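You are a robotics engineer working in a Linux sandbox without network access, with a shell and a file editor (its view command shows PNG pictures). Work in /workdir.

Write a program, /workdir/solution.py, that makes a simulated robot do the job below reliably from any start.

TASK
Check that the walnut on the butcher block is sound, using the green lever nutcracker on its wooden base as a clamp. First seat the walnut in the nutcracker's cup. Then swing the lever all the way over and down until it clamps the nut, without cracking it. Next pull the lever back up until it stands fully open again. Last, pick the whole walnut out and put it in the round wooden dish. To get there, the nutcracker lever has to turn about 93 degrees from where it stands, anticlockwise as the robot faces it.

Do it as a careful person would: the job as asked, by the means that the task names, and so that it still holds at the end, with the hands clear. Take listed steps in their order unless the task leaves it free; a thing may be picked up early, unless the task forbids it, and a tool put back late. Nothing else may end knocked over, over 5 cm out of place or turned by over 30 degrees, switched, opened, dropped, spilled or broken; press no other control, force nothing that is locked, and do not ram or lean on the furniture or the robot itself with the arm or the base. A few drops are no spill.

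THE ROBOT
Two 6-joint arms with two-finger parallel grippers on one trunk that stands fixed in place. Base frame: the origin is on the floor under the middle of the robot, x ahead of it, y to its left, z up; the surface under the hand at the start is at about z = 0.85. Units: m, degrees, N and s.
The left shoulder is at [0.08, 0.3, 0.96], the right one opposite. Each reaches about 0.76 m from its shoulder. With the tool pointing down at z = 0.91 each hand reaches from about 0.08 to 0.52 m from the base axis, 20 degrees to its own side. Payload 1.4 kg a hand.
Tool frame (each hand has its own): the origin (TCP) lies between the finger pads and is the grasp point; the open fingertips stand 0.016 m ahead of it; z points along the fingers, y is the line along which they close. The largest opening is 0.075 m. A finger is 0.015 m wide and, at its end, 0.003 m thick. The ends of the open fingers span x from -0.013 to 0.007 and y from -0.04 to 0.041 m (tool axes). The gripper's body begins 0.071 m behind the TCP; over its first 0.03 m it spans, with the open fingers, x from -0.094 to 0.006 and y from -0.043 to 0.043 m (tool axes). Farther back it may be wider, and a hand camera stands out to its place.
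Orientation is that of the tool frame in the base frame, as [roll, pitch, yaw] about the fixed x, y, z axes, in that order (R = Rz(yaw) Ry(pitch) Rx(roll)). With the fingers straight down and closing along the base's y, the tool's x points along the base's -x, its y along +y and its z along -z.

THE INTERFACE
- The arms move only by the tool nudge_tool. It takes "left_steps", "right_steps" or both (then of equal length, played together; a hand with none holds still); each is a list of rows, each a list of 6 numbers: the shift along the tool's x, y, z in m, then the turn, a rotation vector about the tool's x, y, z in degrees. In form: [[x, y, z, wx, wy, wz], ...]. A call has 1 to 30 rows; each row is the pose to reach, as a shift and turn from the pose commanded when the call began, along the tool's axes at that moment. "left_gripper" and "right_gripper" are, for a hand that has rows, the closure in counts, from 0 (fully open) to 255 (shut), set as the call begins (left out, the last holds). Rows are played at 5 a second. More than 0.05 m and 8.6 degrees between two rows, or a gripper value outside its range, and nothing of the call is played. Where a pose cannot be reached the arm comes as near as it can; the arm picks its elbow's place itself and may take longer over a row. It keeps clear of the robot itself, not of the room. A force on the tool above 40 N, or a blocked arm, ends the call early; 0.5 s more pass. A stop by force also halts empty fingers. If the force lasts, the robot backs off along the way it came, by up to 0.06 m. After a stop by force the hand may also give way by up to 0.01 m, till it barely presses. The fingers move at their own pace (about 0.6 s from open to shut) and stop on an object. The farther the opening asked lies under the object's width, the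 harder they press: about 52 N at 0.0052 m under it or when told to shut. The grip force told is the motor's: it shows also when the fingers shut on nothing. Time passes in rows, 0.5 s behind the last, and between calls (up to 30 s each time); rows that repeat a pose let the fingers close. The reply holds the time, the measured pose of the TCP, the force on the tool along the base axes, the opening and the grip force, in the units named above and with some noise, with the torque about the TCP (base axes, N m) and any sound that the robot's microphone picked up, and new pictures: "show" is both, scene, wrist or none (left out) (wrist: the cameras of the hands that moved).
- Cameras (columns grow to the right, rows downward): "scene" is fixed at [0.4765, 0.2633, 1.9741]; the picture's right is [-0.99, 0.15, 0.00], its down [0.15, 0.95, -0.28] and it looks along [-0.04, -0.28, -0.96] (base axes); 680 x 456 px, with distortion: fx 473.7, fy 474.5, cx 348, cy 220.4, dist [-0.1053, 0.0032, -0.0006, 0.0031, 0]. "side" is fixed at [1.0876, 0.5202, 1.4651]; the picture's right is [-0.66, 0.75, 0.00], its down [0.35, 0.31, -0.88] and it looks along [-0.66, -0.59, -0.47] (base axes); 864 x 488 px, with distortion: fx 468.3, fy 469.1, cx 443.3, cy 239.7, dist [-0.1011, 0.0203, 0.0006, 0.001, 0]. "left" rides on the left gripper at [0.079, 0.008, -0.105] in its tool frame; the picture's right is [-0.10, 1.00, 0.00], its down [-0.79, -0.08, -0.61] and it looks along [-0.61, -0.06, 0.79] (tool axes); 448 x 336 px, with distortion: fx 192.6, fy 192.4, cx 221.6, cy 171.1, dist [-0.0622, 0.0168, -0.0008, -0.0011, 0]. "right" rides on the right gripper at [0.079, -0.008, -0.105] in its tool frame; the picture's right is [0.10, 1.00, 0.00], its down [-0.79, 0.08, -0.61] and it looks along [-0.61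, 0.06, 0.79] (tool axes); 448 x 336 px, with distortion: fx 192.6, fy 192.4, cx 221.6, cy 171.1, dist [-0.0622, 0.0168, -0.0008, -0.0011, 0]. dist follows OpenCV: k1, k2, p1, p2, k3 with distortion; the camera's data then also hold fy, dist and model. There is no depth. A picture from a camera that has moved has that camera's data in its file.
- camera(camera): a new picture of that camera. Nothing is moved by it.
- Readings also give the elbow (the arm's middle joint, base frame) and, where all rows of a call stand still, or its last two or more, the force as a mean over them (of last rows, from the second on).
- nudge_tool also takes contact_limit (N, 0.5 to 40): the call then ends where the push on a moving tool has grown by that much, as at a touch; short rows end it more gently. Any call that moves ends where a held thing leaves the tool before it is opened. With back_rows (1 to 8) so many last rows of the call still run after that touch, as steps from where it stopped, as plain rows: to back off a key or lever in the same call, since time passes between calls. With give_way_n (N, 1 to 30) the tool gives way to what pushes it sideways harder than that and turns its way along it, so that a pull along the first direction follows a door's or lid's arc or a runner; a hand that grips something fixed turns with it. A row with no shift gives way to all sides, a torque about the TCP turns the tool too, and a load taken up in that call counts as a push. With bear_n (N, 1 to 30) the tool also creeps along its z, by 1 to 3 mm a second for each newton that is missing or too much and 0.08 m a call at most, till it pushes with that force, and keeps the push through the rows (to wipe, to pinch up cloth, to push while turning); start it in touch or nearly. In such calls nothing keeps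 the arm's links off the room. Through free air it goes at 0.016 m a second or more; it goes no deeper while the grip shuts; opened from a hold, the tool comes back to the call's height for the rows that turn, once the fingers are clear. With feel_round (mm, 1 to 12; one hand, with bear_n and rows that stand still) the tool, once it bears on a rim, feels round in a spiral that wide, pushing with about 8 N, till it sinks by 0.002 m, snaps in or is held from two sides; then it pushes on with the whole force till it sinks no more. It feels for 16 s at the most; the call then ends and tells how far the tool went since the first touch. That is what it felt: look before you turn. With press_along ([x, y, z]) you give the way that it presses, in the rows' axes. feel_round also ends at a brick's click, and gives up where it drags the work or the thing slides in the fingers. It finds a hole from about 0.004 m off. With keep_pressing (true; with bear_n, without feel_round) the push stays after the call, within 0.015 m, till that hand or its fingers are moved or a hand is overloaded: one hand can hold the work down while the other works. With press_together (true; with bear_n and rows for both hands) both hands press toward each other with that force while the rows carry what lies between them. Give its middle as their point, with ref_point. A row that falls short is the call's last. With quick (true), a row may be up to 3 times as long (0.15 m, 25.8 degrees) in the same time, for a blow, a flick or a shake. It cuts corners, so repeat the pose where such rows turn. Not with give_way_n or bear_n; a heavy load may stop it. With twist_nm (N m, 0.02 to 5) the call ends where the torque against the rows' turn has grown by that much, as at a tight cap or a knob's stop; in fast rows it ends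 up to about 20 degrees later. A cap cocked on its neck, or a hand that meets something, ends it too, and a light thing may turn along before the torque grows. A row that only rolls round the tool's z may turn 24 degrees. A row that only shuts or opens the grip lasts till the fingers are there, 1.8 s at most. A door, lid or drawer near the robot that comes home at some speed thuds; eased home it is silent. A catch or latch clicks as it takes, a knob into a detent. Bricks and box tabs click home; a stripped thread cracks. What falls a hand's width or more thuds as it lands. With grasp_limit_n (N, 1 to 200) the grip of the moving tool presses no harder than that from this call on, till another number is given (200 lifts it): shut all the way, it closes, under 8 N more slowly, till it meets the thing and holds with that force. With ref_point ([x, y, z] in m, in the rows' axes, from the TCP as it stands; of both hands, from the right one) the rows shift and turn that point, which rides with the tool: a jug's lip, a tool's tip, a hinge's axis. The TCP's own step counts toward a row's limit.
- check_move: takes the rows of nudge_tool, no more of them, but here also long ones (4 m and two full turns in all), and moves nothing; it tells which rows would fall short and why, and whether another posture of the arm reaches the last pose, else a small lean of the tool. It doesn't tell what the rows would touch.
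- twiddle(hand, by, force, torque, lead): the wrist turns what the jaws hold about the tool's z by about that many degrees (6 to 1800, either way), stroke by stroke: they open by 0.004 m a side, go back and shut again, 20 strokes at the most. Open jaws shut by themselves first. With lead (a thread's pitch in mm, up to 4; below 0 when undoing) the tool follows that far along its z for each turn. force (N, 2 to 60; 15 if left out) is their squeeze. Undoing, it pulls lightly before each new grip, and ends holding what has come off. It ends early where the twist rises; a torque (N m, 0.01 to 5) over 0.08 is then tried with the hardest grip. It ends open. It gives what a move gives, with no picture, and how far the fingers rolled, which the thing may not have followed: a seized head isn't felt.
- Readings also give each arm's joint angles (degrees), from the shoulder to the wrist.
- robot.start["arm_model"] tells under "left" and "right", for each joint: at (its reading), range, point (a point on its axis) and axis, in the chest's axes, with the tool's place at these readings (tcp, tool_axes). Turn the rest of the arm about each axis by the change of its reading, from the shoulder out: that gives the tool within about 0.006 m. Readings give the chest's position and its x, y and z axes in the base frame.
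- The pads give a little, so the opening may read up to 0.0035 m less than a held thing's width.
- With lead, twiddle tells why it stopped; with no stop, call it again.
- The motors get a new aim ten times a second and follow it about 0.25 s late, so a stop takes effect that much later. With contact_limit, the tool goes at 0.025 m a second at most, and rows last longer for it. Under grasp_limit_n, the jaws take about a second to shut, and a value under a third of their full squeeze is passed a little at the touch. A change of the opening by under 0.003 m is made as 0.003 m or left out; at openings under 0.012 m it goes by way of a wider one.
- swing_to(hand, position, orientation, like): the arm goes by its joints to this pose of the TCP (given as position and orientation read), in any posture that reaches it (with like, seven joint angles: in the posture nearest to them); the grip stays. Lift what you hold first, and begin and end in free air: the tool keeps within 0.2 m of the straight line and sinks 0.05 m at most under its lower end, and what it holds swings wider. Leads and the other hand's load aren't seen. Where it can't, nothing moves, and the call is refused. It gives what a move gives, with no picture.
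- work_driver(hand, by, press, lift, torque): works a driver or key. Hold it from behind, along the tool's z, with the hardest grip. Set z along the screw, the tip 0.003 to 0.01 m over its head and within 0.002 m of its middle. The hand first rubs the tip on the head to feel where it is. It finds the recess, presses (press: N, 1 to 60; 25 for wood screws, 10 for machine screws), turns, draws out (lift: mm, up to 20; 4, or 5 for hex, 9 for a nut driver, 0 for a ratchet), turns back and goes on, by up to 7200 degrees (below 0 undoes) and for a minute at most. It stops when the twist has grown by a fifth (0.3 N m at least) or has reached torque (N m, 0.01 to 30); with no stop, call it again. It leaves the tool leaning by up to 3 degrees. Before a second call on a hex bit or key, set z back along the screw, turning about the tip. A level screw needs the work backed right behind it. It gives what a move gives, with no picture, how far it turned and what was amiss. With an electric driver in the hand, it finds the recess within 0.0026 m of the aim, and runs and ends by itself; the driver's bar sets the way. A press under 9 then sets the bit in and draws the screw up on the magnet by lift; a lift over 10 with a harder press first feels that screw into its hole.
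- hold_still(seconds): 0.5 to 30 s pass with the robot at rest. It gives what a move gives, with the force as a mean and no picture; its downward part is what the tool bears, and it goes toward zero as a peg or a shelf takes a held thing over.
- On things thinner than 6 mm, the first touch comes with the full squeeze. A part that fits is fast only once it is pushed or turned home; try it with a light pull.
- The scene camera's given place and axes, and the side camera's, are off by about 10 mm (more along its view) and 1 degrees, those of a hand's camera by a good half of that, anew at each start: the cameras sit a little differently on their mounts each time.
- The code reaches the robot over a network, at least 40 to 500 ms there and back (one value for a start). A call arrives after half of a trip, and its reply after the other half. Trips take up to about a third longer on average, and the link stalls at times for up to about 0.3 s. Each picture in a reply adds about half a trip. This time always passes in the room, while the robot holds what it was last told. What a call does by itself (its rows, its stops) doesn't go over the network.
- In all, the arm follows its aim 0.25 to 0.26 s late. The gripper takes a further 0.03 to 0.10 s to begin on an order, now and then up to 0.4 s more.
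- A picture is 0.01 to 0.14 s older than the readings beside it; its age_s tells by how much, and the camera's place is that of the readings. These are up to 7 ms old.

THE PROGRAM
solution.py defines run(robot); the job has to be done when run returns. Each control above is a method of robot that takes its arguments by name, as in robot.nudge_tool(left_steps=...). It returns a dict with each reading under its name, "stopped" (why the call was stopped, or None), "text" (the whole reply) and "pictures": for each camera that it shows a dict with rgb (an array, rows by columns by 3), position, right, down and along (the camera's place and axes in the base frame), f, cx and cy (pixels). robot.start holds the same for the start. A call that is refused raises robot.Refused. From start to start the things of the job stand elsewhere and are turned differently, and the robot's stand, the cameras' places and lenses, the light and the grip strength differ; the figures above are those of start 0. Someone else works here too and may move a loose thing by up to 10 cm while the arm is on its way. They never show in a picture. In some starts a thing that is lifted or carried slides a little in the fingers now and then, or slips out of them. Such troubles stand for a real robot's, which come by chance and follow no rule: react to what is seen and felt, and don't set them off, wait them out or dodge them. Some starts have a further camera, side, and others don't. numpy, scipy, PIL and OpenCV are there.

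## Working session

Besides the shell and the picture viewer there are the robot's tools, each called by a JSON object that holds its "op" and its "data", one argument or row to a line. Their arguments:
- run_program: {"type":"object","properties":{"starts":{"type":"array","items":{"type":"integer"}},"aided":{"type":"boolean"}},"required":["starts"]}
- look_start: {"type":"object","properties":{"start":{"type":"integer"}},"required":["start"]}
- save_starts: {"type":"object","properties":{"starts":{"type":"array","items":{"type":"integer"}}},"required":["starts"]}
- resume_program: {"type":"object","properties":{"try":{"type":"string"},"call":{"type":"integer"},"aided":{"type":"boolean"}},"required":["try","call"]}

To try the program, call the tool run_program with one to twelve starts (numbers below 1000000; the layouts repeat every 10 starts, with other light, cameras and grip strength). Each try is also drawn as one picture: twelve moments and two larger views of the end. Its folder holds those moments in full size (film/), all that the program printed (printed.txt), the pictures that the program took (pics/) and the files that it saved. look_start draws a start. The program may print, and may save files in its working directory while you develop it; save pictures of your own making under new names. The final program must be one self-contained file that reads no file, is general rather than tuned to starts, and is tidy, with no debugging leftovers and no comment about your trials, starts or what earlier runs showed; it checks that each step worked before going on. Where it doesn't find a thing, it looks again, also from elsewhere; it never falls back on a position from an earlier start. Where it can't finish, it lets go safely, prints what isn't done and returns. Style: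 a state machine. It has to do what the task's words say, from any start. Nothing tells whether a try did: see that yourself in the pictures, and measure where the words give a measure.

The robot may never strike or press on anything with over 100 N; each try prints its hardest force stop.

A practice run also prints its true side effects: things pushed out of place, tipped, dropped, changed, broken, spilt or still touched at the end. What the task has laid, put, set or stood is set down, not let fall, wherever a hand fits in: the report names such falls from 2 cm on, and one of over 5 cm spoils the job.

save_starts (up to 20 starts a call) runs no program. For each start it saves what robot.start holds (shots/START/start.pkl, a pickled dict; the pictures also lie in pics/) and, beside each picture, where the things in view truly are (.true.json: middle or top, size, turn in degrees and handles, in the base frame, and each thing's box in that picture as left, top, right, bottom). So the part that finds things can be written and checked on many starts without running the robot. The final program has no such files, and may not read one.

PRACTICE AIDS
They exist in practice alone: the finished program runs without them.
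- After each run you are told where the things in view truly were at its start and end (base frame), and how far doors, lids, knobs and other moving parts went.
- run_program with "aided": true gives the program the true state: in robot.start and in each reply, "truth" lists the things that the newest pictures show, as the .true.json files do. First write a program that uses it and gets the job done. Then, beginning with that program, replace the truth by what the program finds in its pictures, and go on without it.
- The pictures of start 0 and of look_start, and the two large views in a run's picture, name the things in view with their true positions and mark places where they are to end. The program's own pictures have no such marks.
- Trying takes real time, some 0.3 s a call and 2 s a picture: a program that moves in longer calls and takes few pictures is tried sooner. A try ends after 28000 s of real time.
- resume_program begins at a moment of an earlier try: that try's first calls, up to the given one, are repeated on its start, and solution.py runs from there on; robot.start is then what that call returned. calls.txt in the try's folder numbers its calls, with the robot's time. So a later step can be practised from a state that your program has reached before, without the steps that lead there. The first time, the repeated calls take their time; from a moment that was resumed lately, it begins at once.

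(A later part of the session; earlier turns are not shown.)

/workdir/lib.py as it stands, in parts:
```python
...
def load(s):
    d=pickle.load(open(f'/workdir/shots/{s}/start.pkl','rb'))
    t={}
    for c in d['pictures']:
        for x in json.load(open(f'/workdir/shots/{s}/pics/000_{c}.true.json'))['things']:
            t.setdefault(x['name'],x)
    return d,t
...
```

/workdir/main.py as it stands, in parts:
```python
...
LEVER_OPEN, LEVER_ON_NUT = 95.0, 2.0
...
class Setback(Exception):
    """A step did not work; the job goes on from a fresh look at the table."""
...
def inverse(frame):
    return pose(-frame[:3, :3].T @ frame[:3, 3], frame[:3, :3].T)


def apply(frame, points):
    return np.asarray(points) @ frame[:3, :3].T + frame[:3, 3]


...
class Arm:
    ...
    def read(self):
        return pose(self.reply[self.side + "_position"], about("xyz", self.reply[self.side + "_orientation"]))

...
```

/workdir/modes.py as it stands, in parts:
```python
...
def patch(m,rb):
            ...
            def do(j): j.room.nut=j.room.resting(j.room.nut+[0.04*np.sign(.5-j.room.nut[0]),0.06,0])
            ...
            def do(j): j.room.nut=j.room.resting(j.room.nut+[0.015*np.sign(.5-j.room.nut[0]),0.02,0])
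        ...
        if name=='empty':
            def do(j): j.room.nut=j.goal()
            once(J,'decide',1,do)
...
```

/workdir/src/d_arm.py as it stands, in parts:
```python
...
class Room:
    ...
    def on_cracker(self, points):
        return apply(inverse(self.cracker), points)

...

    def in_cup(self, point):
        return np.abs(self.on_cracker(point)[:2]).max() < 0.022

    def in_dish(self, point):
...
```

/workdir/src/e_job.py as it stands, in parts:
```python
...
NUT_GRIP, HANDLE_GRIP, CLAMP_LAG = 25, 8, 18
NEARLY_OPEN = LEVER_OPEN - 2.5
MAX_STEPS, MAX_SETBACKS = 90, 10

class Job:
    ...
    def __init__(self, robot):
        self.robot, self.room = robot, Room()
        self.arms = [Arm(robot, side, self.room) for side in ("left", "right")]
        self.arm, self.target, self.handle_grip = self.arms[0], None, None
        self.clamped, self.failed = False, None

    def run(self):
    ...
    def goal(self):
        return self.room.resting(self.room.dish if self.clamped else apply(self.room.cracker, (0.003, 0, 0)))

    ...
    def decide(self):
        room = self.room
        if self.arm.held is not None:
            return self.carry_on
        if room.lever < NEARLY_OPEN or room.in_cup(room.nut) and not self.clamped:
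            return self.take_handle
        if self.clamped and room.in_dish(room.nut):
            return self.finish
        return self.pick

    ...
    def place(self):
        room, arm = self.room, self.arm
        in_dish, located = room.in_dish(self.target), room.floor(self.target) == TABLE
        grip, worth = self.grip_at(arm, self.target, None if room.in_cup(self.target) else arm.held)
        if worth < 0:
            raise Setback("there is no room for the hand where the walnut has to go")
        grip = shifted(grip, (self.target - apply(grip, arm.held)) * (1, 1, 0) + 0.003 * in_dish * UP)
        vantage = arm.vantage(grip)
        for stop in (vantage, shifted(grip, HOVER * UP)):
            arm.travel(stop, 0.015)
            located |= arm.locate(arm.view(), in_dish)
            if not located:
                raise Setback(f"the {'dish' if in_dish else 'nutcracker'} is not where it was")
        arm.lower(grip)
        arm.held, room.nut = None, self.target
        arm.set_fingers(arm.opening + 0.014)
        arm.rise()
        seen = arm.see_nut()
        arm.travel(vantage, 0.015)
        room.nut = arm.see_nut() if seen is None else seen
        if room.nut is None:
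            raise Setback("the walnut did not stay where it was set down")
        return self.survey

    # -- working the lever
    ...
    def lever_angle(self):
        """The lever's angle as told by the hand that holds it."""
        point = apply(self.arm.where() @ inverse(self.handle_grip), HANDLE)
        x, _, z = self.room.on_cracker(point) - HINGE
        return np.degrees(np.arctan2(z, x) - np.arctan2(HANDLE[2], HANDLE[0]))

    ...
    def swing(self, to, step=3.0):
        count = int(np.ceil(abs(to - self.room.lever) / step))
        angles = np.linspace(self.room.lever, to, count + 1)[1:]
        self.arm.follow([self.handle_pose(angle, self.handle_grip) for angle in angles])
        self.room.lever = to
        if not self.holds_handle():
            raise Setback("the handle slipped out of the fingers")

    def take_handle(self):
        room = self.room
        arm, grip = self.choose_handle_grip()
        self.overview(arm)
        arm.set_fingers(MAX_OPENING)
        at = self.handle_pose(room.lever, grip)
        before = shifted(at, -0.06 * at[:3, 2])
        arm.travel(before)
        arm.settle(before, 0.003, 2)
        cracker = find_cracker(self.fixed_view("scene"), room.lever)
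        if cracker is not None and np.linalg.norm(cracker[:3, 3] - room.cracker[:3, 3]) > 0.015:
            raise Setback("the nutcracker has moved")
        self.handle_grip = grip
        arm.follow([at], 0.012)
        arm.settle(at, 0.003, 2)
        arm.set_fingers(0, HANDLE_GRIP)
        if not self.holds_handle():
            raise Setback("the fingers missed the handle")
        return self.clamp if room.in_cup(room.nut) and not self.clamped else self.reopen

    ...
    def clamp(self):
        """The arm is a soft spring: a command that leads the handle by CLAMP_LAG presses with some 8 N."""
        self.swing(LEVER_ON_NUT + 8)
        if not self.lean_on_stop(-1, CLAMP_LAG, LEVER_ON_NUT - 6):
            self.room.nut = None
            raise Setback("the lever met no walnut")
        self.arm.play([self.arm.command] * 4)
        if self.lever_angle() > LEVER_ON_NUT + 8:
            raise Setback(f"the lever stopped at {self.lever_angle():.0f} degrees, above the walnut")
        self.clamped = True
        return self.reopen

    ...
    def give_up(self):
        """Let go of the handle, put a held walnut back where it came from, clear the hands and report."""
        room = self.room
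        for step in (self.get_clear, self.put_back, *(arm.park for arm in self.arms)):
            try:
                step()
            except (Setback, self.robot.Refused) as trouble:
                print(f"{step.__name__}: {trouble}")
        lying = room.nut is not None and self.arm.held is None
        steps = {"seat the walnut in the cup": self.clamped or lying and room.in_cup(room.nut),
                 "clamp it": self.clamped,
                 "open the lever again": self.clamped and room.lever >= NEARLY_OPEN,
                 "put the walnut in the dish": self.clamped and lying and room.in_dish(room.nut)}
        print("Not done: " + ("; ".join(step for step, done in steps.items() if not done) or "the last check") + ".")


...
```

{"op": "run_program", "data": {
  "starts": [0,1,2,3,4,5],
  "aided": true
}}

```text
start 0: the program ran to its end; ended at 240 s after 148 calls; force stops 0; side effects: none; picture: runs/016_start0/film.png
truly, at the start (base frame, m): walnut middle [0.589, 0.304, 0.865], turned 76.0 degrees; nutcracker cup top [0.54, -0.03, 0.871], turned 90.0 degrees; nutcracker lever middle [0.54, -0.093, 1.043], turned to 95.0 degrees (shut -9.0, open 95.0); nut dish middle [0.55, -0.328, 0.866], turned 160.0 degrees; lever nutcracker middle [0.54, 0.05, 0.883], turned 90.0 degrees; flour crock middle [0.49, -0.697, 0.995], turned 180.0 degrees; butter churn middle [0.82, 0.32, 0.938], turned -90.0 degrees; churn crank middle [0.82, 0.297, 0.971], turned to -0.0 degrees (shut 0.0, open 360.0)
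truly, at the end (base frame, m): walnut middle [0.543, -0.322, 0.869], turned 3.0 degrees; nutcracker cup top [0.539, -0.031, 0.871], turned 91.0 degrees; nutcracker lever middle [0.54, -0.094, 1.043], turned to 95.0 degrees (shut -9.0, open 95.0); nut dish middle [0.55, -0.328, 0.866], turned 160.0 degrees; flour crock middle [0.49, -0.697, 0.995], turned 180.0 degrees; crock lid middle [0.49, -0.697, 1.174], turned 180.0 degrees
truly, parts that move: nutcracker lever turns from -9 (shut) to 95 (open) degrees: 95 at the start, 3.2 to 95 on the way, 95 at the end; churn crank turns from 0 (shut) to 360 (open) degrees: -0 at the start, -0 to -0 on the way, -0 at the end; coffee mill crank turns from 0 (shut) to 360 (open) degrees: 0 at the start, 0 to 0 on the way, 0 at the end
mode nut:1
pick: the walnut has moved
Done: the walnut was clamped, the lever stands open and the walnut lies in the dish.

start 1: the program ran to its end; ended at 214 s after 111 calls; force stops 0; side effects: none; picture: runs/016_start1/film.png
truly, at the start (base frame, m): walnut middle [0.526, 0.168, 0.865], turned -16.0 degrees; nutcracker cup top [0.54, -0.13, 0.871], turned 90.0 degrees; nutcracker lever middle [0.54, -0.193, 1.043], turned to 95.0 degrees (shut -9.0, open 95.0); nut dish middle [0.622, -0.347, 0.866], turned 114.0 degrees; lever nutcracker middle [0.54, -0.05, 0.883], turned 90.0 degrees; tin cup middle [0.797, -0.47, 0.892], turned -180.0 degrees; butter churn middle [0.82, 0.22, 0.938], turned -90.0 degrees; churn crank middle [0.82, 0.197, 0.971], turned to -0.0 degrees (shut 0.0, open 360.0)
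truly, at the end (base frame, m): walnut middle [0.611, -0.346, 0.87], turned -20.0 degrees; nutcracker cup top [0.54, -0.127, 0.871], turned 90.0 degrees; nutcracker lever middle [0.54, -0.19, 1.043], turned to 95.0 degrees (shut -9.0, open 95.0); nut dish middle [0.622, -0.347, 0.866], turned 114.0 degrees
truly, parts that move: nutcracker lever turns from -9 (shut) to 95 (open) degrees: 95 at the start, 1.5 to 95 on the way, 95 at the end; churn crank turns from 0 (shut) to 360 (open) degrees: -0 at the start, -0 to -0 on the way, -0 at the end; coffee mill crank turns from 0 (shut) to 360 (open) degrees: 0 at the start, 0 to 0 on the way, 0 at the end
mode nutsmall:1
Done: the walnut was clamped, the lever stands open and the walnut lies in the dish.

start 2: the program ran to its end; ended at 213 s after 127 calls; force stops 0; side effects: none; picture: runs/016_start2/film.png
truly, at the start (base frame, m): walnut middle [0.403, 0.256, 0.865], turned -103.0 degrees; nutcracker cup top [0.54, -0.03, 0.871], turned 90.0 degrees; nutcracker lever middle [0.54, -0.093, 1.043], turned to 95.0 degrees (shut -9.0, open 95.0); nut dish middle [0.488, -0.32, 0.866], turned 155.0 degrees; lever nutcracker middle [0.54, 0.05, 0.883], turned 90.0 degrees; flour crock middle [0.49, -0.697, 0.995], turned 180.0 degrees
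truly, at the end (base frame, m): walnut middle [0.481, -0.32, 0.87], turned -155.0 degrees; nutcracker cup top [0.541, -0.029, 0.871], turned 90.0 degrees; nutcracker lever middle [0.54, -0.092, 1.043], turned to 95.0 degrees (shut -9.0, open 95.0); nut dish middle [0.488, -0.32, 0.866], turned 155.0 degrees; flour crock middle [0.49, -0.697, 0.995], turned 180.0 degrees; crock lid middle [0.49, -0.697, 1.174], turned 180.0 degrees
truly, parts that move: nutcracker lever turns from -9 (shut) to 95 (open) degrees: 95 at the start, 1.7 to 95 on the way, 95 at the end; churn crank turns from 0 (shut) to 360 (open) degrees: -0 at the start, -0 to -0 on the way, -0 at the end; coffee mill crank turns from 0 (shut) to 360 (open) degrees: 0 at the start, 0 to 0 on the way, 0 at the end
mode slip:2
place: the walnut slipped out of the fingers
Done: the walnut was clamped, the lever stands open and the walnut lies in the dish.

start 3: the program ran to its end; ended at 278 s after 153 calls; force stops 0; side effects: none; picture: runs/016_start3/film.png
truly, at the start (base frame, m): walnut middle [0.51, 0.278, 0.865], turned 48.0 degrees; nutcracker cup top [0.54, -0.08, 0.871], turned 90.0 degrees; nutcracker lever middle [0.54, -0.143, 1.043], turned to 95.0 degrees (shut -9.0, open 95.0); nut dish middle [0.585, -0.313, 0.866], turned 39.0 degrees; lever nutcracker middle [0.54, 0.0, 0.883], turned 90.0 degrees; tin cup middle [0.797, -0.42, 0.892], turned -180.0 degrees
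truly, at the end (base frame, m): walnut middle [0.581, -0.313, 0.87], turned -6.0 degrees; nutcracker cup top [0.539, -0.08, 0.871], turned 90.0 degrees; nutcracker lever middle [0.54, -0.143, 1.043], turned to 95.0 degrees (shut -9.0, open 95.0); nut dish middle [0.585, -0.313, 0.866], turned 39.0 degrees; flour crock middle [0.49, -0.747, 0.995], turned 180.0 degrees; crock lid middle [0.49, -0.747, 1.174], turned 180.0 degrees
truly, parts that move: nutcracker lever turns from -9 (shut) to 95 (open) degrees: 95 at the start, 1.5 to 95 on the way, 95 at the end; churn crank turns from 0 (shut) to 360 (open) degrees: -0 at the start, -0 to -0 on the way, -0 at the end; coffee mill crank turns from 0 (shut) to 360 (open) degrees: 0 at the start, 0 to 0 on the way, 0 at the end
mode decoy:1
pick: the walnut is not where it was
Done: the walnut was clamped, the lever stands open and the walnut lies in the dish.

start 4: the program ran to its end; ended at 161 s after 94 calls; force stops 0; side effects: none; picture: runs/016_start4/film.png
truly, at the start (base frame, m): walnut middle [0.403, 0.234, 0.865], turned 33.0 degrees; nutcracker cup top [0.54, -0.03, 0.871], turned 90.0 degrees; nutcracker lever middle [0.54, -0.093, 1.043], turned to 95.0 degrees (shut -9.0, open 95.0); nut dish middle [0.619, -0.215, 0.866], turned 176.0 degrees; lever nutcracker middle [0.54, 0.05, 0.883], turned 90.0 degrees; flour crock middle [0.49, -0.697, 0.995], turned 180.0 degrees; butter churn middle [0.82, 0.32, 0.938], turned -90.0 degrees; churn crank middle [0.82, 0.297, 0.971], turned to -0.0 degrees (shut 0.0, open 360.0)
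truly, at the end (base frame, m): walnut middle [0.622, -0.215, 0.87], turned -42.0 degrees; nutcracker cup top [0.538, -0.033, 0.871], turned 91.0 degrees; nutcracker lever middle [0.539, -0.096, 1.043], turned to 95.0 degrees (shut -9.0, open 95.0); nut dish middle [0.619, -0.215, 0.866], turned 176.0 degrees; flour crock middle [0.49, -0.697, 0.995], turned 180.0 degrees; crock lid middle [0.49, -0.697, 1.174], turned 180.0 degrees
truly, parts that move: nutcracker lever turns from -9 (shut) to 95 (open) degrees: 95 at the start, 7.9 to 95 on the way, 95 at the end; churn crank turns from 0 (shut) to 360 (open) degrees: -0 at the start, -0 to -0 on the way, -0 at the end; coffee mill crank turns from 0 (shut) to 360 (open) degrees: 0 at the start, 0 to 0 on the way, 0 at the end
mode slip:1
place: the walnut slipped out of the fingers
Done: the walnut was clamped, the lever stands open and the walnut lies in the dish.

start 5: the program ran to its end; ended at 228 s after 132 calls; force stops 0; side effects: none; picture: runs/016_start5/film.png
truly, at the start (base frame, m): walnut middle [0.394, 0.204, 0.865], turned -13.0 degrees; nutcracker cup top [0.54, -0.08, 0.871], turned 90.0 degrees; nutcracker lever middle [0.54, -0.143, 1.043], turned to 95.0 degrees (shut -9.0, open 95.0); nut dish middle [0.533, -0.305, 0.866], turned 48.0 degrees; lever nutcracker middle [0.54, 0.0, 0.883], turned 90.0 degrees; tin cup middle [0.797, -0.42, 0.892], turned -180.0 degrees; butter churn middle [0.82, 0.27, 0.938], turned -90.0 degrees; churn crank middle [0.82, 0.247, 0.971], turned to -0.0 degrees (shut 0.0, open 360.0)
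truly, at the end (base frame, m): walnut middle [0.526, -0.296, 0.869], turned -35.0 degrees; nutcracker cup top [0.54, -0.08, 0.871], turned 90.0 degrees; nutcracker lever middle [0.54, -0.143, 1.043], turned to 95.0 degrees (shut -9.0, open 95.0); nut dish middle [0.533, -0.305, 0.866], turned 48.0 degrees; flour crock middle [0.49, -0.747, 0.995], turned 180.0 degrees; crock lid middle [0.49, -0.747, 1.174], turned 180.0 degrees
truly, parts that move: nutcracker lever turns from -9 (shut) to 95 (open) degrees: 95 at the start, -5.5 to 95 on the way, 95 at the end; churn crank turns from 0 (shut) to 360 (open) degrees: -0 at the start, -0 to -0 on the way, -0 at the end; coffee mill crank turns from 0 (shut) to 360 (open) degrees: 0 at the start, 0 to 0 on the way, 0 at the end
mode empty
clamp: the lever met no walnut
Done: the walnut was clamped, the lever stands open and the walnut lies in the dish.
```

```bash
cd /workdir && grep -v "settle" runs/016_start4/trace.txt | cut -c1-190 | sed -n 1,50p
```

```text
mode slip:1
prepare call 0 t=0.0 nut None true [0.403, 0.234, 0.865] lever 95.0
survey call 6 t=6.7 nut None true [0.403, 0.234, 0.865] lever 95.0
   cracker 7 scene [-4.3 14.7  0.5]
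   nut 7 scene 0.75 [0.4014 0.2508 0.8645] [ 4.9  3.3 -0.5]
decide call 7 t=6.7 nut [0.4014 0.2508 0.8645] true [0.403, 0.234, 0.865] lever 95.0
pick call 7 t=6.7 nut [0.4014 0.2508 0.8645] true [0.403, 0.234, 0.865] lever 95.0
   look 10 left fit 149 0.64 | 183 0.73  err [-19.3  24.8   5.3  -0.   -2.9  -0.6] sd [2.7 4.7 3.6 0.6 0.9 1.2]
   lever seen 94.99151601312556
   look 14 left fit 58 0.57 | 62 0.61  err [-15.   25.    5.3   0.8  -2.8  -0. ] sd [7.5 7.5 5.  0.8 0.7 1.3]
   nut 14 left 1.00 [0.3905 0.2598 0.8645] [-5.9 12.3 -0.5]
   sight err [-6.8 17.9  5.   1.1 -2.3 -0.5] nut [0.3986 0.2529 0.8645] [ 2.2  5.3 -0.5]
   look 17 left fit 97 0.61 | 100 0.64  err [-6.5 19.6  6.2  1.  -2.4 -0.7] sd [6.6 4.1 3.3 0.5 0.8 1.2]
   nut 17 left 1.01 [0.3966 0.2533 0.8645] [ 0.2  5.7 -0.5]
   sight err [-6.  19.5  6.6  1.  -2.3 -0.8] nut [0.3982 0.2531 0.8645] [ 1.7  5.6 -0.5]
place call 23 t=34.3 nut [0.3982 0.2531 0.8645] true [0.402, 0.233, 0.895] lever 95.0
   FAULT slip
   SETBACK the walnut slipped out of the fingers
recover call 25 t=40.6 nut [0.3982 0.2531 0.8645] true [0.517, -0.006, 0.894] lever 95.0
survey call 25 t=40.6 nut None true [0.517, -0.006, 0.894] lever 95.0
   cracker 27 scene [-4.4 14.4  0.6]
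   nut 27 scene 0.68 [0.5168 0.0046 0.8865] [ 4.4 -3.7 -7.5]
decide call 27 t=44.8 nut [0.5168 0.0046 0.8865] true [0.517, -0.006, 0.894] lever 95.0
take_handle call 27 t=44.8 nut [0.5168 0.0046 0.8865] true [0.517, -0.006, 0.894] lever 95.0
   look 30 right fit 123 0.56 | 122 0.55  err [-33.8  20.8   5.6   3.1  -5.1   1.1] sd [6.2 4.2 6.3 0.6 1.4 1.2]
   lever seen 95.06399759610127
   cracker 34 scene [-4.5 14.2  0.5]
clamp call 36 t=65.4 nut [0.5168 0.0046 0.8865] true [0.517, -0.007, 0.894] lever 95.0
   lean cmd -12.0 is 6.3 True [-7.0, -6.2, 7.3] 0.0234 [53.7, 69.5, 0.0, 59.8, -43.6, 125.4, -88.8]
reopen call 49 t=86.1 nut [0.5168 0.0046 0.8865] true [0.516, -0.007, 0.894] lever 7.9
   lean cmd 99.0 is 94.7 True [2.2, 5.8, 0.9] 0.0212 [27.1, 14.1, 0.0, 114.7, -53.3, 117.8, 4.8]
survey call 55 t=101.1 nut [0.5168 0.0046 0.8865] true [0.523, 0.053, 0.881] lever 95.0
   cracker 57 scene [-4.  14.3  0.3]
   nut 57 scene 0.79 [0.5162 0.0646 0.8812] [-2.5 -2.6  0.2]
decide call 57 t=104.9 nut [0.5162 0.0646 0.8812] true [0.523, 0.053, 0.881] lever 95.0
pick call 57 t=104.9 nut [0.5162 0.0646 0.8812] true [0.523, 0.053, 0.881] lever 95.0
   look 60 right fit 202 0.70 | 170 0.62  err [-13.9  20.1   6.3   2.8  -3.8   1.5] sd [3.1 1.4 2.2 0.3 0.9 0.7]
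   lever seen 94.95251138668225
   look 65 right fit 155 0.59 | 151 0.58  err [-13.5  19.9   7.8   2.5  -4.1   1.6] sd [1.  0.7 0.8 0.3 0.5 0.5]
   nut 65 right 0.91 [0.5145 0.0657 0.8812] [-4.1 -1.5  0.2]
   sight err [-13.4  19.9   7.8   2.5  -4.1   1.6] nut [0.5148 0.0657 0.8812] [-3.8 -1.5  0.2]
   look 68 right fit 152 0.55 | 171 0.62  err [-12.2  19.4   7.9   2.5  -3.8   1.8] sd [1.  0.7 0.7 0.3 0.5 0.4]
   nut 68 right 0.85 [0.512  0.063  0.8812] [-6.6 -4.2  0.2]
   sight err [-12.2  19.5   8.1   2.5  -3.8   1.7] nut [0.5133 0.0642 0.8812] [-5.4 -3.1  0.2]
place call 73 t=129.9 nut [0.5133 0.0642 0.8812] true [0.524, 0.051, 0.912] lever 95.0
   look 77 right fit 126 0.78  err [-7.4 18.9  8.8  1.3 -3.4  2.5] sd [0.9 0.7 0.7 0.4 0.5 1.3]
   look 80 right fit 129 0.70  err [-7.6 16.3  8.5  1.4 -3.4  2.6] sd [0.7 0.7 0.7 0.4 0.4 1. ]
   look 90 right fit 141 0.69 | 147 0.72  err [-7.9 17.3  8.4  1.5 -3.4  2.6] sd [0.7 0.7 0.7 0.4 0.4 0.9]
   nut 90 right 0.94 [ 0.6187 -0.1965  0.869 ] [-0.2  3.8 -1. ]
survey call 92 t=157.1 nut [ 0.6187 -0.1965  0.869 ] true [0.622, -0.215, 0.87] lever 95.0
```

View /workdir/runs/016_start4/film.png

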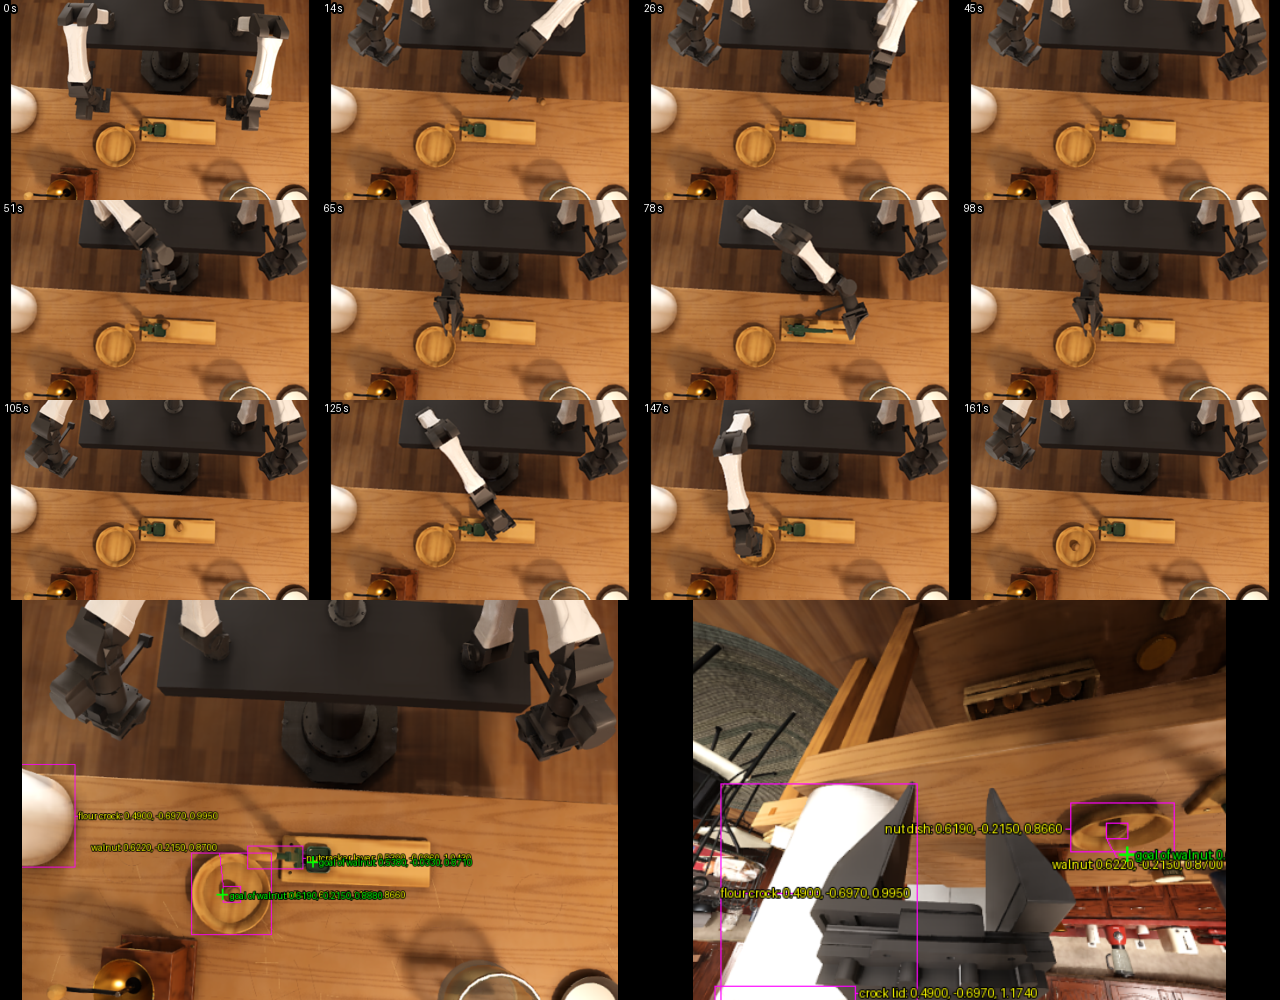

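```bash
cd /workdir && cat > t30.py <<'E'
import glob,re,numpy as np
o=[];seen=[]
for f in sorted(glob.glob('runs/01[1-9]_*/trace.txt')+glob.glob('runs/02*/trace.txt')):
    t=open(f).read().split('\n')
    for i,l in enumerate(t):
        if 'lean cmd -' in l and 'True' in l:
            n=next((x for x in t[i:] if x.startswith('reopen')),None)
            if n and n.split()[-1]!='None': o.append((float(l.split()[4]),float(n.split()[-1])))
o=np.array(o);print(len(o));print(np.sort(o[:,0]));print(np.sort(o[:,0]-o[:,1]).round(1))
E
python t30.py; grep -h -B4 "^survey" runs/015_*/trace.txt runs/014_*/trace.txt | grep "   nut .* left" | cut -c1-100; grep -v settle runs/016_start2/trace.txt | grep -A12 FAULT | cut -c1-160
```

```text
18
[0.3 0.8 0.8 1.  1.1 1.2 1.6 2.1 2.2 2.2 2.4 2.4 2.8 2.9 3.  3.1 3.4 6.3]
[-1.6 -1.3 -1.1 -0.8 -0.8 -0.5 -0.4 -0.4 -0.2  0.1  0.3  0.4  0.6  0.8
  0.8  0.9  1.1  1.2]
   nut 37 left 0.84 [ 0.5416 -0.0429  0.8865] [ 0.9 -5.8 -0.5]
   nut 102 left 0.91 [0.5451 0.0618 0.8812] [-0.7  1.   1.2]
   nut 41 left 0.83 [ 0.5528 -0.149   0.8865] [  2.8 -14.4  -0.5]
   nut 40 left 0.88 [ 0.5504 -0.1313  0.8865] [ 2.9 -6.3 -0.5]
   nut 107 left 0.94 [0.5387 0.0049 0.8812] [-1.8  1.6  0.2]
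   nut 38 left 0.79 [ 0.5339 -0.0757  0.8865] [ 0.4 -6.  -0.5]
   nut 105 left 0.99 [0.5137 0.0559 0.8812] [1.7 2.7 0.2]
   nut 38 left 0.89 [ 0.5334 -0.0431  0.8865] [-0.3  0.1 -0.5]
   nut 104 left 0.93 [0.5043 0.0888 0.8812] [1.1 1.4 1.2]
   nut 38 left 0.89 [ 0.52   -0.0111  0.8865] [ 0.4  3.2 -0.5]
   nut 103 left 0.92 [0.5072 0.0938 0.8812] [1.4 0.7 0.2]
   nut 35 left 0.86 [ 0.5401 -0.0503  0.8865] [ 0.2 -5.2 -0.5]
   nut 99 left 0.81 [0.5374 0.0724 0.8812] [-0.6  0.4  0.2]
   nut 38 left 0.87 [ 0.5565 -0.0202  0.8865] [ 0.8 -1.3 -0.5]
   nut 104 left 0.90 [0.54   0.0856 0.8812] [ 2.8 -2.6 -0.8]
   nut 39 left 0.71 None 
   nut 39 left 0.71 [ 0.5322 -0.0724  0.8865] [-1.2  1.3 -0.5]
   nut 105 left 0.92 [0.5286 0.0359 0.8812] [ 2.5 -1.9  0.2]
   nut 39 left 0.85 [ 0.5391 -0.0426  0.8865] [ 2.4 -4.6 -1.5]
   nut 102 left 0.96 [0.5238 0.0685 0.8812] [-1.3  0.6  0.2]
   nut 42 left 0.88 [ 0.5318 -0.0416  0.8865] [-1.1  1.4 -0.5]
   nut 104 left 1.04 [0.5265 0.0863 0.8812] [ 1.8 -0.5  0.2]
   nut 45 left 0.94 [ 0.5153 -0.0098  0.8865] [ 0.7  3.6 -0.5]
   nut 110 left 0.99 [0.4966 0.1064 0.8812] [-0.8  1.8 -0.8]
   FAULT slip
   SETBACK the walnut slipped out of the fingers
recover call 27 t=45.6 nut [0.4217 0.2359 0.8645] true [0.542, -0.032, 0.887] lever 95.0
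survey call 27 t=45.6 nut None true [0.542, -0.032, 0.887] lever 95.0
   cracker 29 scene [ 13.1 -21.8  -0.7]
   nut 29 scene 0.85 [ 0.5539 -0.0514  0.8865] [-1.1  2.4 -0.5]
decide call 29 t=49.7 nut [ 0.5539 -0.0514  0.8865] true [0.542, -0.032, 0.887] lever 95.0
take_handle call 29 t=49.7 nut [ 0.5539 -0.0514  0.8865] true [0.542, -0.032, 0.887] lever 95.0
   look 32 right fit 236 0.75  err [ 15.6 -26.4  -8.2  -0.5   1.9  -1.5] sd [1.9 1.2 2.1 0.3 0.7 0.5]
   lever seen 94.99156838870975
   cracker 35 scene [ 13.3 -21.6  -0.5]
clamp call 38 t=70.4 nut [ 0.5539 -0.0514  0.8865] true [0.542, -0.032, 0.887] lever 93.6
   lean cmd -16.0 is 2.9 True [-5.2, -6.6, 7.9] 0.0219 [55.4, 71.5, 0.0, 64.5, -58.8, 128.7, -96.4]
```

```bash
cd /workdir && cat > t31.py <<'E'
import glob,pickle,numpy as np,main as m
o=[]
for f in sorted(glob.glob('runs/0*/log.pkl')):
    if int(f[5:8])<9: continue
    try: L=pickle.load(open(f,'rb'))
    except Exception: continue
    for v in L['views']:
        if v['kind']=='scene' and v.get('seen') is not None and v.get('found') is not None:
            p=m.apply(m.inverse(v['found']),v['seen'])[:2]*1000
            if abs(p).max()<35: o.append((abs(p).max(),*p))
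o=np.array(sorted(o));print(len(o));print(o[-12:].round(1));print(np.median(o,0))
E
python t31.py
```

```text
68
[[  5.3  -1.4  -5.3]
 [  5.6  -1.3  -5.6]
 [  6.1  -6.1  -0.9]
 [  6.7  -6.7  -2.5]
 [  6.7  -6.7  -0.6]
 [  8.   -8.   -3.9]
 [  9.5  -9.5  -3.8]
 [  9.8   6.7  -9.8]
 [ 10.   10.   -1.9]
 [ 10.3   9.  -10.3]
 [ 10.5  10.5  -3. ]
 [ 20.3  20.3  18.6]]
[3.48726992 0.77730593 0.004889  ]
```

```bash
cd /workdir && python - <<'E'
import re
def sub(f,a,b):
    t=open(f).read();assert t.count(a)==1,(f,a,t.count(a));open(f,'w').write(t.replace(a,b))
d,e='src/d_arm.py','src/e_job.py'
sub(d,'''    def in_cup(self, point):
        return np.abs(self.on_cracker(point)[:2]).max() < 0.022
''','''    def in_cup(self, point, slack=0.025):
        return np.abs(self.on_cracker(point)[:2]).max() < slack
''')
sub(e,"NEARLY_OPEN = LEVER_OPEN - 2.5\n","NEARLY_OPEN, SEAT_SLACK = LEVER_OPEN - 2.5, 0.014\n")
sub(e,"        self.clamped, self.failed = False, None\n","        self.seated, self.clamped, self.failed = False, False, None\n")
sub(e,'''        if room.lever < NEARLY_OPEN or room.in_cup(room.nut) and not self.clamped:
''','''        self.seated = self.seated and room.in_cup(room.nut, SEAT_SLACK)
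        if room.lever < NEARLY_OPEN or self.seated:
''')
sub(e,'''            raise Setback("the walnut did not stay where it was set down")
''','''            raise Setback("the walnut did not stay where it was set down")
        self.seated = room.in_cup(self.target) and not self.clamped
''')
sub(e,"return self.clamp if room.in_cup(room.nut) and not self.clamped else self.reopen","return self.clamp if self.seated else self.reopen")
sub(e,'''        self.swing(LEVER_ON_NUT + 8)
''','''        self.seated = False
        self.swing(LEVER_ON_NUT + 8)
''')
sub(e,"if self.lever_angle() > LEVER_ON_NUT + 8:","if self.lever_angle() > LEVER_ON_NUT + 4:")
sub(e,'''self.clamped or lying and room.in_cup(room.nut),''','''self.seated or self.clamped,''')
sub('modes.py',"def do(j): j.room.nut=j.goal()","def do(j): j.room.nut=j.goal();j.seated=True")
E
sh build.sh; echo "slip:1 dish:3 cracker:1 halfopen stop:1 blind" > modes.txt
```

```text
(no output)
```

{"op": "run_program", "data": {
  "starts": [4,6,7,8,9,10],
  "aided": true
}}

```text
start 4: the program ran to its end; ended at 156 s after 106 calls; force stops 0; side effects: none; picture: runs/017_start4/film.png
truly, at the start (base frame, m): walnut middle [0.403, 0.234, 0.865], turned 33.0 degrees; nutcracker cup top [0.54, -0.03, 0.871], turned 90.0 degrees; nutcracker lever middle [0.54, -0.093, 1.043], turned to 95.0 degrees (shut -9.0, open 95.0); nut dish middle [0.619, -0.215, 0.866], turned 176.0 degrees; lever nutcracker middle [0.54, 0.05, 0.883], turned 90.0 degrees; flour crock middle [0.49, -0.697, 0.995], turned 180.0 degrees; butter churn middle [0.82, 0.32, 0.938], turned -90.0 degrees; churn crank middle [0.82, 0.297, 0.971], turned to -0.0 degrees (shut 0.0, open 360.0)
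truly, at the end (base frame, m): walnut middle [0.542, -0.039, 0.887], turned -28.0 degrees; nutcracker cup top [0.538, -0.035, 0.871], turned 91.0 degrees; nutcracker lever middle [0.539, -0.093, 1.043], turned to 93.0 degrees (shut -9.0, open 95.0); nut dish middle [0.619, -0.215, 0.866], turned 176.0 degrees; flour crock middle [0.49, -0.697, 0.995], turned 180.0 degrees; crock lid middle [0.49, -0.697, 1.174], turned 180.0 degrees
truly, parts that move: nutcracker lever turns from -9 (shut) to 95 (open) degrees: 95 at the start, 1.9 to 95 on the way, 93 at the end; churn crank turns from 0 (shut) to 360 (open) degrees: -0 at the start, -0 to -0 on the way, -0 at the end; coffee mill crank turns from 0 (shut) to 360 (open) degrees: 0 at the start, 0 to 0 on the way, 0 at the end
mode stop:1
place: test stop
clamp: the right arm fell short: stopped in row 2 (right hand): the arm was blocked; the commanded pose is now the measured one
survey: the right arm did not get where it was sent
survey: the right arm did not get where it was sent
survey: the right arm did not get where it was sent
survey: the right arm did not get where it was sent
survey: the right arm did not get where it was sent
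survey: the right arm did not get where it was sent
survey: the right arm did not get where it was sent
survey: the right arm did not get where it was sent
survey: the right arm did not get where it was sent
park: the right arm did not get where it was sent
Not done: seat the walnut in the cup; clamp it; open the lever again; put the walnut in the dish.

start 6: the program ran to its end; ended at 242 s after 153 calls; force stops 0; side effects: none; picture: runs/017_start6/film.png
truly, at the start (base frame, m): walnut middle [0.455, 0.208, 0.865], turned 104.0 degrees; nutcracker cup top [0.54, -0.03, 0.871], turned 90.0 degrees; nutcracker lever middle [0.54, -0.093, 1.043], turned to 95.0 degrees (shut -9.0, open 95.0); nut dish middle [0.551, -0.242, 0.866], turned 138.0 degrees; lever nutcracker middle [0.54, 0.05, 0.883], turned 90.0 degrees; tin cup middle [0.797, -0.37, 0.892], turned -180.0 degrees; flour crock middle [0.49, -0.697, 0.995], turned 180.0 degrees; butter churn middle [0.82, 0.32, 0.938], turned -90.0 degrees; churn crank middle [0.82, 0.297, 0.971], turned to -0.0 degrees (shut 0.0, open 360.0)
truly, at the end (base frame, m): walnut middle [0.518, -0.231, 0.869], turned 67.0 degrees; nutcracker cup top [0.54, -0.029, 0.871], turned 90.0 degrees; nutcracker lever middle [0.54, -0.092, 1.043], turned to 95.0 degrees (shut -9.0, open 95.0); nut dish middle [0.551, -0.242, 0.866], turned 138.0 degrees; flour crock middle [0.49, -0.697, 0.995], turned 180.0 degrees; crock lid middle [0.49, -0.697, 1.174], turned 180.0 degrees
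truly, parts that move: nutcracker lever turns from -9 (shut) to 95 (open) degrees: 95 at the start, 1.7 to 95 on the way, 95 at the end; churn crank turns from 0 (shut) to 360 (open) degrees: -0 at the start, -0 to -0 on the way, -0 at the end; coffee mill crank turns from 0 (shut) to 360 (open) degrees: 0 at the start, 0 to 0 on the way, 0 at the end
mode cracker:1
place: the nutcracker is not where it was
Done: the walnut was clamped, the lever stands open and the walnut lies in the dish.

start 7: the program ran to its end; ended at 285 s after 179 calls; force stops 0; side effects: none; picture: runs/017_start7/film.png
truly, at the start (base frame, m): walnut middle [0.395, 0.267, 0.865], turned 8.0 degrees; nutcracker cup top [0.54, -0.03, 0.871], turned 90.0 degrees; nutcracker lever middle [0.54, -0.093, 1.043], turned to 95.0 degrees (shut -9.0, open 95.0); nut dish middle [0.474, -0.263, 0.866], turned 130.0 degrees; lever nutcracker middle [0.54, 0.05, 0.883], turned 90.0 degrees; flour crock middle [0.49, -0.697, 0.995], turned 180.0 degrees
truly, at the end (base frame, m): walnut middle [0.471, -0.266, 0.87], turned -36.0 degrees; nutcracker cup top [0.541, -0.028, 0.871], turned 89.0 degrees; nutcracker lever middle [0.54, -0.091, 1.043], turned to 95.0 degrees (shut -9.0, open 95.0); nut dish middle [0.474, -0.263, 0.866], turned 130.0 degrees; flour crock middle [0.49, -0.697, 0.995], turned 180.0 degrees; crock lid middle [0.49, -0.697, 1.174], turned 180.0 degrees
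truly, parts that move: nutcracker lever turns from -9 (shut) to 95 (open) degrees: 95 at the start, 1.6 to 95 on the way, 95 at the end; churn crank turns from 0 (shut) to 360 (open) degrees: -0 at the start, -0 to -0 on the way, -0 at the end; coffee mill crank turns from 0 (shut) to 360 (open) degrees: 0 at the start, 0 to 0 on the way, 0 at the end
mode blind
Done: the walnut was clamped, the lever stands open and the walnut lies in the dish.

start 8: the program ran to its end; ended at 272 s after 148 calls; force stops 0; side effects: none; picture: runs/017_start8/film.png
truly, at the start (base frame, m): walnut middle [0.59, 0.255, 0.865], turned 129.0 degrees; nutcracker cup top [0.54, -0.03, 0.871], turned 90.0 degrees; nutcracker lever middle [0.54, -0.093, 1.043], turned to 95.0 degrees (shut -9.0, open 95.0); nut dish middle [0.58, -0.304, 0.866], turned -75.0 degrees; lever nutcracker middle [0.54, 0.05, 0.883], turned 90.0 degrees; tin cup middle [0.797, -0.37, 0.892], turned -180.0 degrees; flour crock middle [0.49, -0.697, 0.995], turned 180.0 degrees; butter churn middle [0.82, 0.32, 0.938], turned -90.0 degrees; churn crank middle [0.82, 0.297, 0.971], turned to -0.0 degrees (shut 0.0, open 360.0)
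truly, at the end (base frame, m): walnut middle [0.563, -0.308, 0.869], turned 69.0 degrees; nutcracker cup top [0.54, -0.032, 0.871], turned 91.0 degrees; nutcracker lever middle [0.54, -0.095, 1.043], turned to 95.0 degrees (shut -9.0, open 95.0); nut dish middle [0.58, -0.304, 0.866], turned -75.0 degrees; flour crock middle [0.49, -0.697, 0.995], turned 180.0 degrees; crock lid middle [0.49, -0.697, 1.174], turned 180.0 degrees
truly, parts that move: nutcracker lever turns from -9 (shut) to 95 (open) degrees: 95 at the start, 1.6 to 95 on the way, 95 at the end; churn crank turns from 0 (shut) to 360 (open) degrees: -0 at the start, -0 to -0 on the way, -0 at the end; coffee mill crank turns from 0 (shut) to 360 (open) degrees: 0 at the start, 0 to 0 on the way, 0 at the end
mode dish:3
place: the dish is not where it was
Done: the walnut was clamped, the lever stands open and the walnut lies in the dish.

start 9: the program ran to its end; ended at 273 s after 166 calls; force stops 0; side effects: none; picture: runs/017_start9/film.png
truly, at the start (base frame, m): walnut middle [0.568, 0.274, 0.865], turned 177.0 degrees; nutcracker cup top [0.54, -0.03, 0.871], turned 90.0 degrees; nutcracker lever middle [0.54, -0.093, 1.043], turned to 95.0 degrees (shut -9.0, open 95.0); nut dish middle [0.477, -0.249, 0.866], turned 26.0 degrees; lever nutcracker middle [0.54, 0.05, 0.883], turned 90.0 degrees; butter churn middle [0.82, 0.32, 0.938], turned -90.0 degrees; churn crank middle [0.82, 0.297, 0.971], turned to -0.0 degrees (shut 0.0, open 360.0); flour crock middle [0.49, -0.697, 0.995], turned 180.0 degrees
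truly, at the end (base frame, m): walnut middle [0.479, -0.246, 0.869], turned 121.0 degrees; nutcracker cup top [0.54, -0.029, 0.871], turned 90.0 degrees; nutcracker lever middle [0.54, -0.091, 1.043], turned to 95.0 degrees (shut -9.0, open 95.0); nut dish middle [0.477, -0.249, 0.866], turned 26.0 degrees; flour crock middle [0.49, -0.697, 0.995], turned 180.0 degrees; crock lid middle [0.49, -0.697, 1.174], turned 180.0 degrees
truly, parts that move: nutcracker lever turns from -9 (shut) to 95 (open) degrees: 95 at the start, 0.9 to 95 on the way, 95 at the end; churn crank turns from 0 (shut) to 360 (open) degrees: -0 at the start, -0 to -0 on the way, -0 at the end; coffee mill crank turns from 0 (shut) to 360 (open) degrees: 0 at the start, 0 to 0 on the way, 0 at the end
mode slip:1
place: the walnut slipped out of the fingers
Done: the walnut was clamped, the lever stands open and the walnut lies in the dish.

start 10: the program ran to its end; ended at 314 s after 207 calls; force stops 0; side effects: none; picture: runs/017_start10/film.png
truly, at the start (base frame, m): walnut middle [0.589, 0.304, 0.865], turned 76.0 degrees; nutcracker cup top [0.54, -0.03, 0.871], turned 90.0 degrees; nutcracker lever middle [0.54, -0.093, 1.043], turned to 95.0 degrees (shut -9.0, open 95.0); nut dish middle [0.55, -0.328, 0.866], turned 160.0 degrees; lever nutcracker middle [0.54, 0.05, 0.883], turned 90.0 degrees; flour crock middle [0.49, -0.697, 0.995], turned 180.0 degrees; butter churn middle [0.82, 0.32, 0.938], turned -90.0 degrees; churn crank middle [0.82, 0.297, 0.971], turned to -0.0 degrees (shut 0.0, open 360.0)
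truly, at the end (base frame, m): walnut middle [0.541, -0.026, 0.886], turned 34.0 degrees; nutcracker cup top [0.54, -0.032, 0.871], turned 91.0 degrees; nutcracker lever middle [0.539, 0.068, 0.923], turned to 1.8 degrees (shut -9.0, open 95.0); nut dish middle [0.55, -0.328, 0.866], turned 160.0 degrees; flour crock middle [0.49, -0.697, 0.995], turned 180.0 degrees; crock lid middle [0.49, -0.697, 1.174], turned 180.0 degrees
truly, parts that move: nutcracker lever turns from -9 (shut) to 95 (open) degrees: 95 at the start, 0.8 to 95 on the way, 1.8 at the end; churn crank turns from 0 (shut) to 360 (open) degrees: -0 at the start, -0 to -0 on the way, -0 at the end; coffee mill crank turns from 0 (shut) to 360 (open) degrees: 0 at the start, 0 to 0 on the way, 0 at the end
mode halfopen
reopen: test stop
take_handle: the nutcracker does not show in the right hand's camera
take_handle: the nutcracker does not show in the right hand's camera
take_handle: the nutcracker does not show in the right hand's camera
take_handle: the nutcracker does not show in the right hand's camera
take_handle: the nutcracker does not show in the right hand's camera
take_handle: the nutcracker does not show in the right hand's camera
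take_handle: the nutcracker does not show in the right hand's camera
take_handle: the nutcracker does not show in the right hand's camera
take_handle: the nutcracker does not show in the right hand's camera
take_handle: the nutcracker does not show in the right hand's camera
Not done: open the lever again; put the walnut in the dish.
```

```bash
cd /workdir && cut -c1-200 runs/017_start4/trace.txt | grep -A42 FAULT; cat calls.py
```

```text
   FAULT place
recover call 23 t=32.5 nut [0.3973 0.2557 0.8645] true [0.402, 0.234, 0.895] lever 95.0
survey call 23 t=32.5 nut [0.3973 0.2557 0.8645] true [0.402, 0.234, 0.895] lever 95.0
   cracker 26 scene [-4.3 14.6  0.5]
decide call 26 t=35.3 nut [0.3973 0.2557 0.8645] true [0.261, 0.382, 0.991] lever 95.0
carry_on call 26 t=35.3 nut [0.3973 0.2557 0.8645] true [0.261, 0.382, 0.991] lever 95.0
   look 29 left fit 127 0.60 | 126 0.63  err [-12.3  19.5   1.8  -0.3  -3.   -0.6] sd [3.3 6.  3.2 0.7 1.1 1.2]
   lever seen 94.69021135549593
place call 29 t=41.0 nut [0.3973 0.2557 0.8645] true [0.411, 0.023, 1.002] lever 95.0
   look 32 left fit 105 0.66 | 105 0.66  err [-8.8 18.2  1.8 -0.9 -3.  -0.6] sd [1.2 1.7 1.5 0.8 0.6 0.8]
   look 35 left fit 94 0.52 | 104 0.61  err [-6.5 17.7  1.1 -1.3 -3.1 -1. ] sd [0.8 1.1 0.9 0.5 0.6 0.6]
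   settle 36 calls 1 miss [ 0.6 -0.4  0.6 -0.1 -0.1  0. ] lead [ 1.  -1.  -4.1] F [1.5, 0.1, 2.2] op 0.0313 nut [0.543, -0.036, 0.906]
   settle 38 calls 1 miss [-1.3 -0.8 -0.9  0.4  0.1  0.1] lead [-1.3 -0.8 -6.9] F [3.0, -0.1, 2.4] op 0.0313 nut [0.545, -0.035, 0.888]
   look 42 left fit 97 0.58 | 99 0.60  err [-6.3 18.8  1.2 -1.2 -3.  -0.9] sd [0.8 1.1 0.8 0.5 0.5 0.6]
   nut 42 left 0.75 None 
   nut 42 left 0.75 [ 0.5424 -0.0206  0.8865] [ 2.7 -1.2 -0.5]
survey call 43 t=57.8 nut [ 0.5424 -0.0206  0.8865] true [0.544, -0.035, 0.887] lever 95.0
   cracker 45 scene [-4.  15.2  0.6]
   nut 45 scene 0.78 [ 0.5393 -0.0189  0.8865] [-0.7  0.8 -0.5]
decide call 45 t=62.0 nut [ 0.5393 -0.0189  0.8865] true [0.544, -0.035, 0.887] lever 95.0
take_handle call 45 t=62.0 nut [ 0.5393 -0.0189  0.8865] true [0.544, -0.035, 0.887] lever 95.0
   look 48 right fit 145 0.61 | 155 0.62  err [-26.9  22.5   2.8   2.6  -5.    1.1] sd [3.9 3.4 3.3 0.4 1.  1. ]
   lever seen 94.97045284623549
   settle 51 calls 1 miss [ 0.1  0.3 -1.2 -0.3  0.1  0.2] lead [ 0.1  0.3 -4.7] F [-0.6, 1.5, 2.6] op 0.0749 nut [0.544, -0.035, 0.887]
   cracker 52 scene [-4.  15.1  0.6]
clamp call 54 t=82.2 nut [ 0.5393 -0.0189  0.8865] true [0.545, -0.036, 0.887] lever 95.0
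   STOPPED stopped in row 2 (right hand): the arm was blocked; the commanded pose is now the measured one
   SETBACK the right arm fell short: stopped in row 2 (right hand): the arm was blocked; the commanded pose is now the measured one
recover call 70 t=106.5 nut [ 0.5393 -0.0189  0.8865] true [0.543, -0.039, 0.886] lever 3.3
reopen call 70 t=106.5 nut [ 0.5393 -0.0189  0.8865] true [0.543, -0.039, 0.886] lever 3.3
   lean cmd 99.0 is 94.3 True [3.6, 5.6, -0.6] 0.0212 [28.2, 12.8, 0.0, 113.7, -48.9, 120.6, 2.8]
survey call 76 t=121.0 nut [ 0.5393 -0.0189  0.8865] true [0.542, -0.039, 0.887] lever 93.0
   settle 79 calls 2 miss [  1.1  -3.1 -15.3   1.6  -0.7   0.1] lead [  1.1  -4.6 -31.2] F [-1.4, 0.7, -1.0] op 0.0749 nut [0.542, -0.039, 0.887]
   SETBACK the right arm did not get where it was sent
recover call 79 t=127.1 nut [ 0.5393 -0.0189  0.8865] true [0.542, -0.039, 0.887] lever 93.0
survey call 79 t=127.1 nut [ 0.5393 -0.0189  0.8865] true [0.542, -0.039, 0.887] lever 93.0
   settle 82 calls 2 miss [  1.1  -2.2 -14.5   1.8  -0.8   0.2] lead [  1.1  -3.6 -30.5] F [1.2, 0.7, 0.9] op 0.0749 nut [0.542, -0.039, 0.887]
   SETBACK the right arm did not get where it was sent
recover call 82 t=130.4 nut [ 0.5393 -0.0189  0.8865] true [0.542, -0.039, 0.887] lever 93.0
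survey call 82 t=130.4 nut [ 0.5393 -0.0189  0.8865] true [0.542, -0.039, 0.887] lever 93.0
   settle 85 calls 2 miss [  1.1  -2.2 -14.6   1.7  -0.7   0.3] lead [  1.1  -3.8 -30.5] F [2.0, -1.1, 1.4] op 0.0749 nut [0.542, -0.039, 0.887]
   SETBACK the right arm did not get where it was sent
recover call 85 t=133.7 nut [ 0.5393 -0.0189  0.8865] true [0.542, -0.039, 0.887] lever 93.0
import pickle,sys,numpy as np,main as m
np.set_printoptions(precision=1,suppress=True,linewidth=200);U=np.r_[[1000]*3,[57.3]*3]
L=pickle.load(open(f'runs/{sys.argv[1]}/log.pkl','rb'));a,b=int(sys.argv[2]),int(sys.argv[3])
rd=lambda r,h:m.pose(r[h+'_position'],m.about('xyz',r[h+'_orientation']))
cmd={h:rd(L['start'],h) for h in('left','right')}
for n,state,name,k,r in L['calls']:
    for h in('left','right'):
        if h+'_steps' in k:
            row=np.array(k[h+'_steps'][-1]);cmd[h]=cmd[h]@m.pose(row[:3],m.turn(np.radians(row[3:])))
            if a<=n<=b:
                print(n,state,h,len(k[h+'_steps']),'t=%.1f'%r['clock'],'read',np.array(r[h+'_position'])*1000,'cmd-read',m.difference(cmd[h],rd(r,h))*U,'F',r[h+'_force'],r[h+'_opening'],r[h+'_gripper_force'],'q',r[h+'_joint angles'] if len(sys.argv)>4 else '')
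                t=[l for l in r['text'].split('\n') if not l.startswith(('left_','right_','clock','chest'))]
                if len(sys.argv)>4 and sys.argv[4]=='t': print('     ',' | '.join(t)[:400])
```

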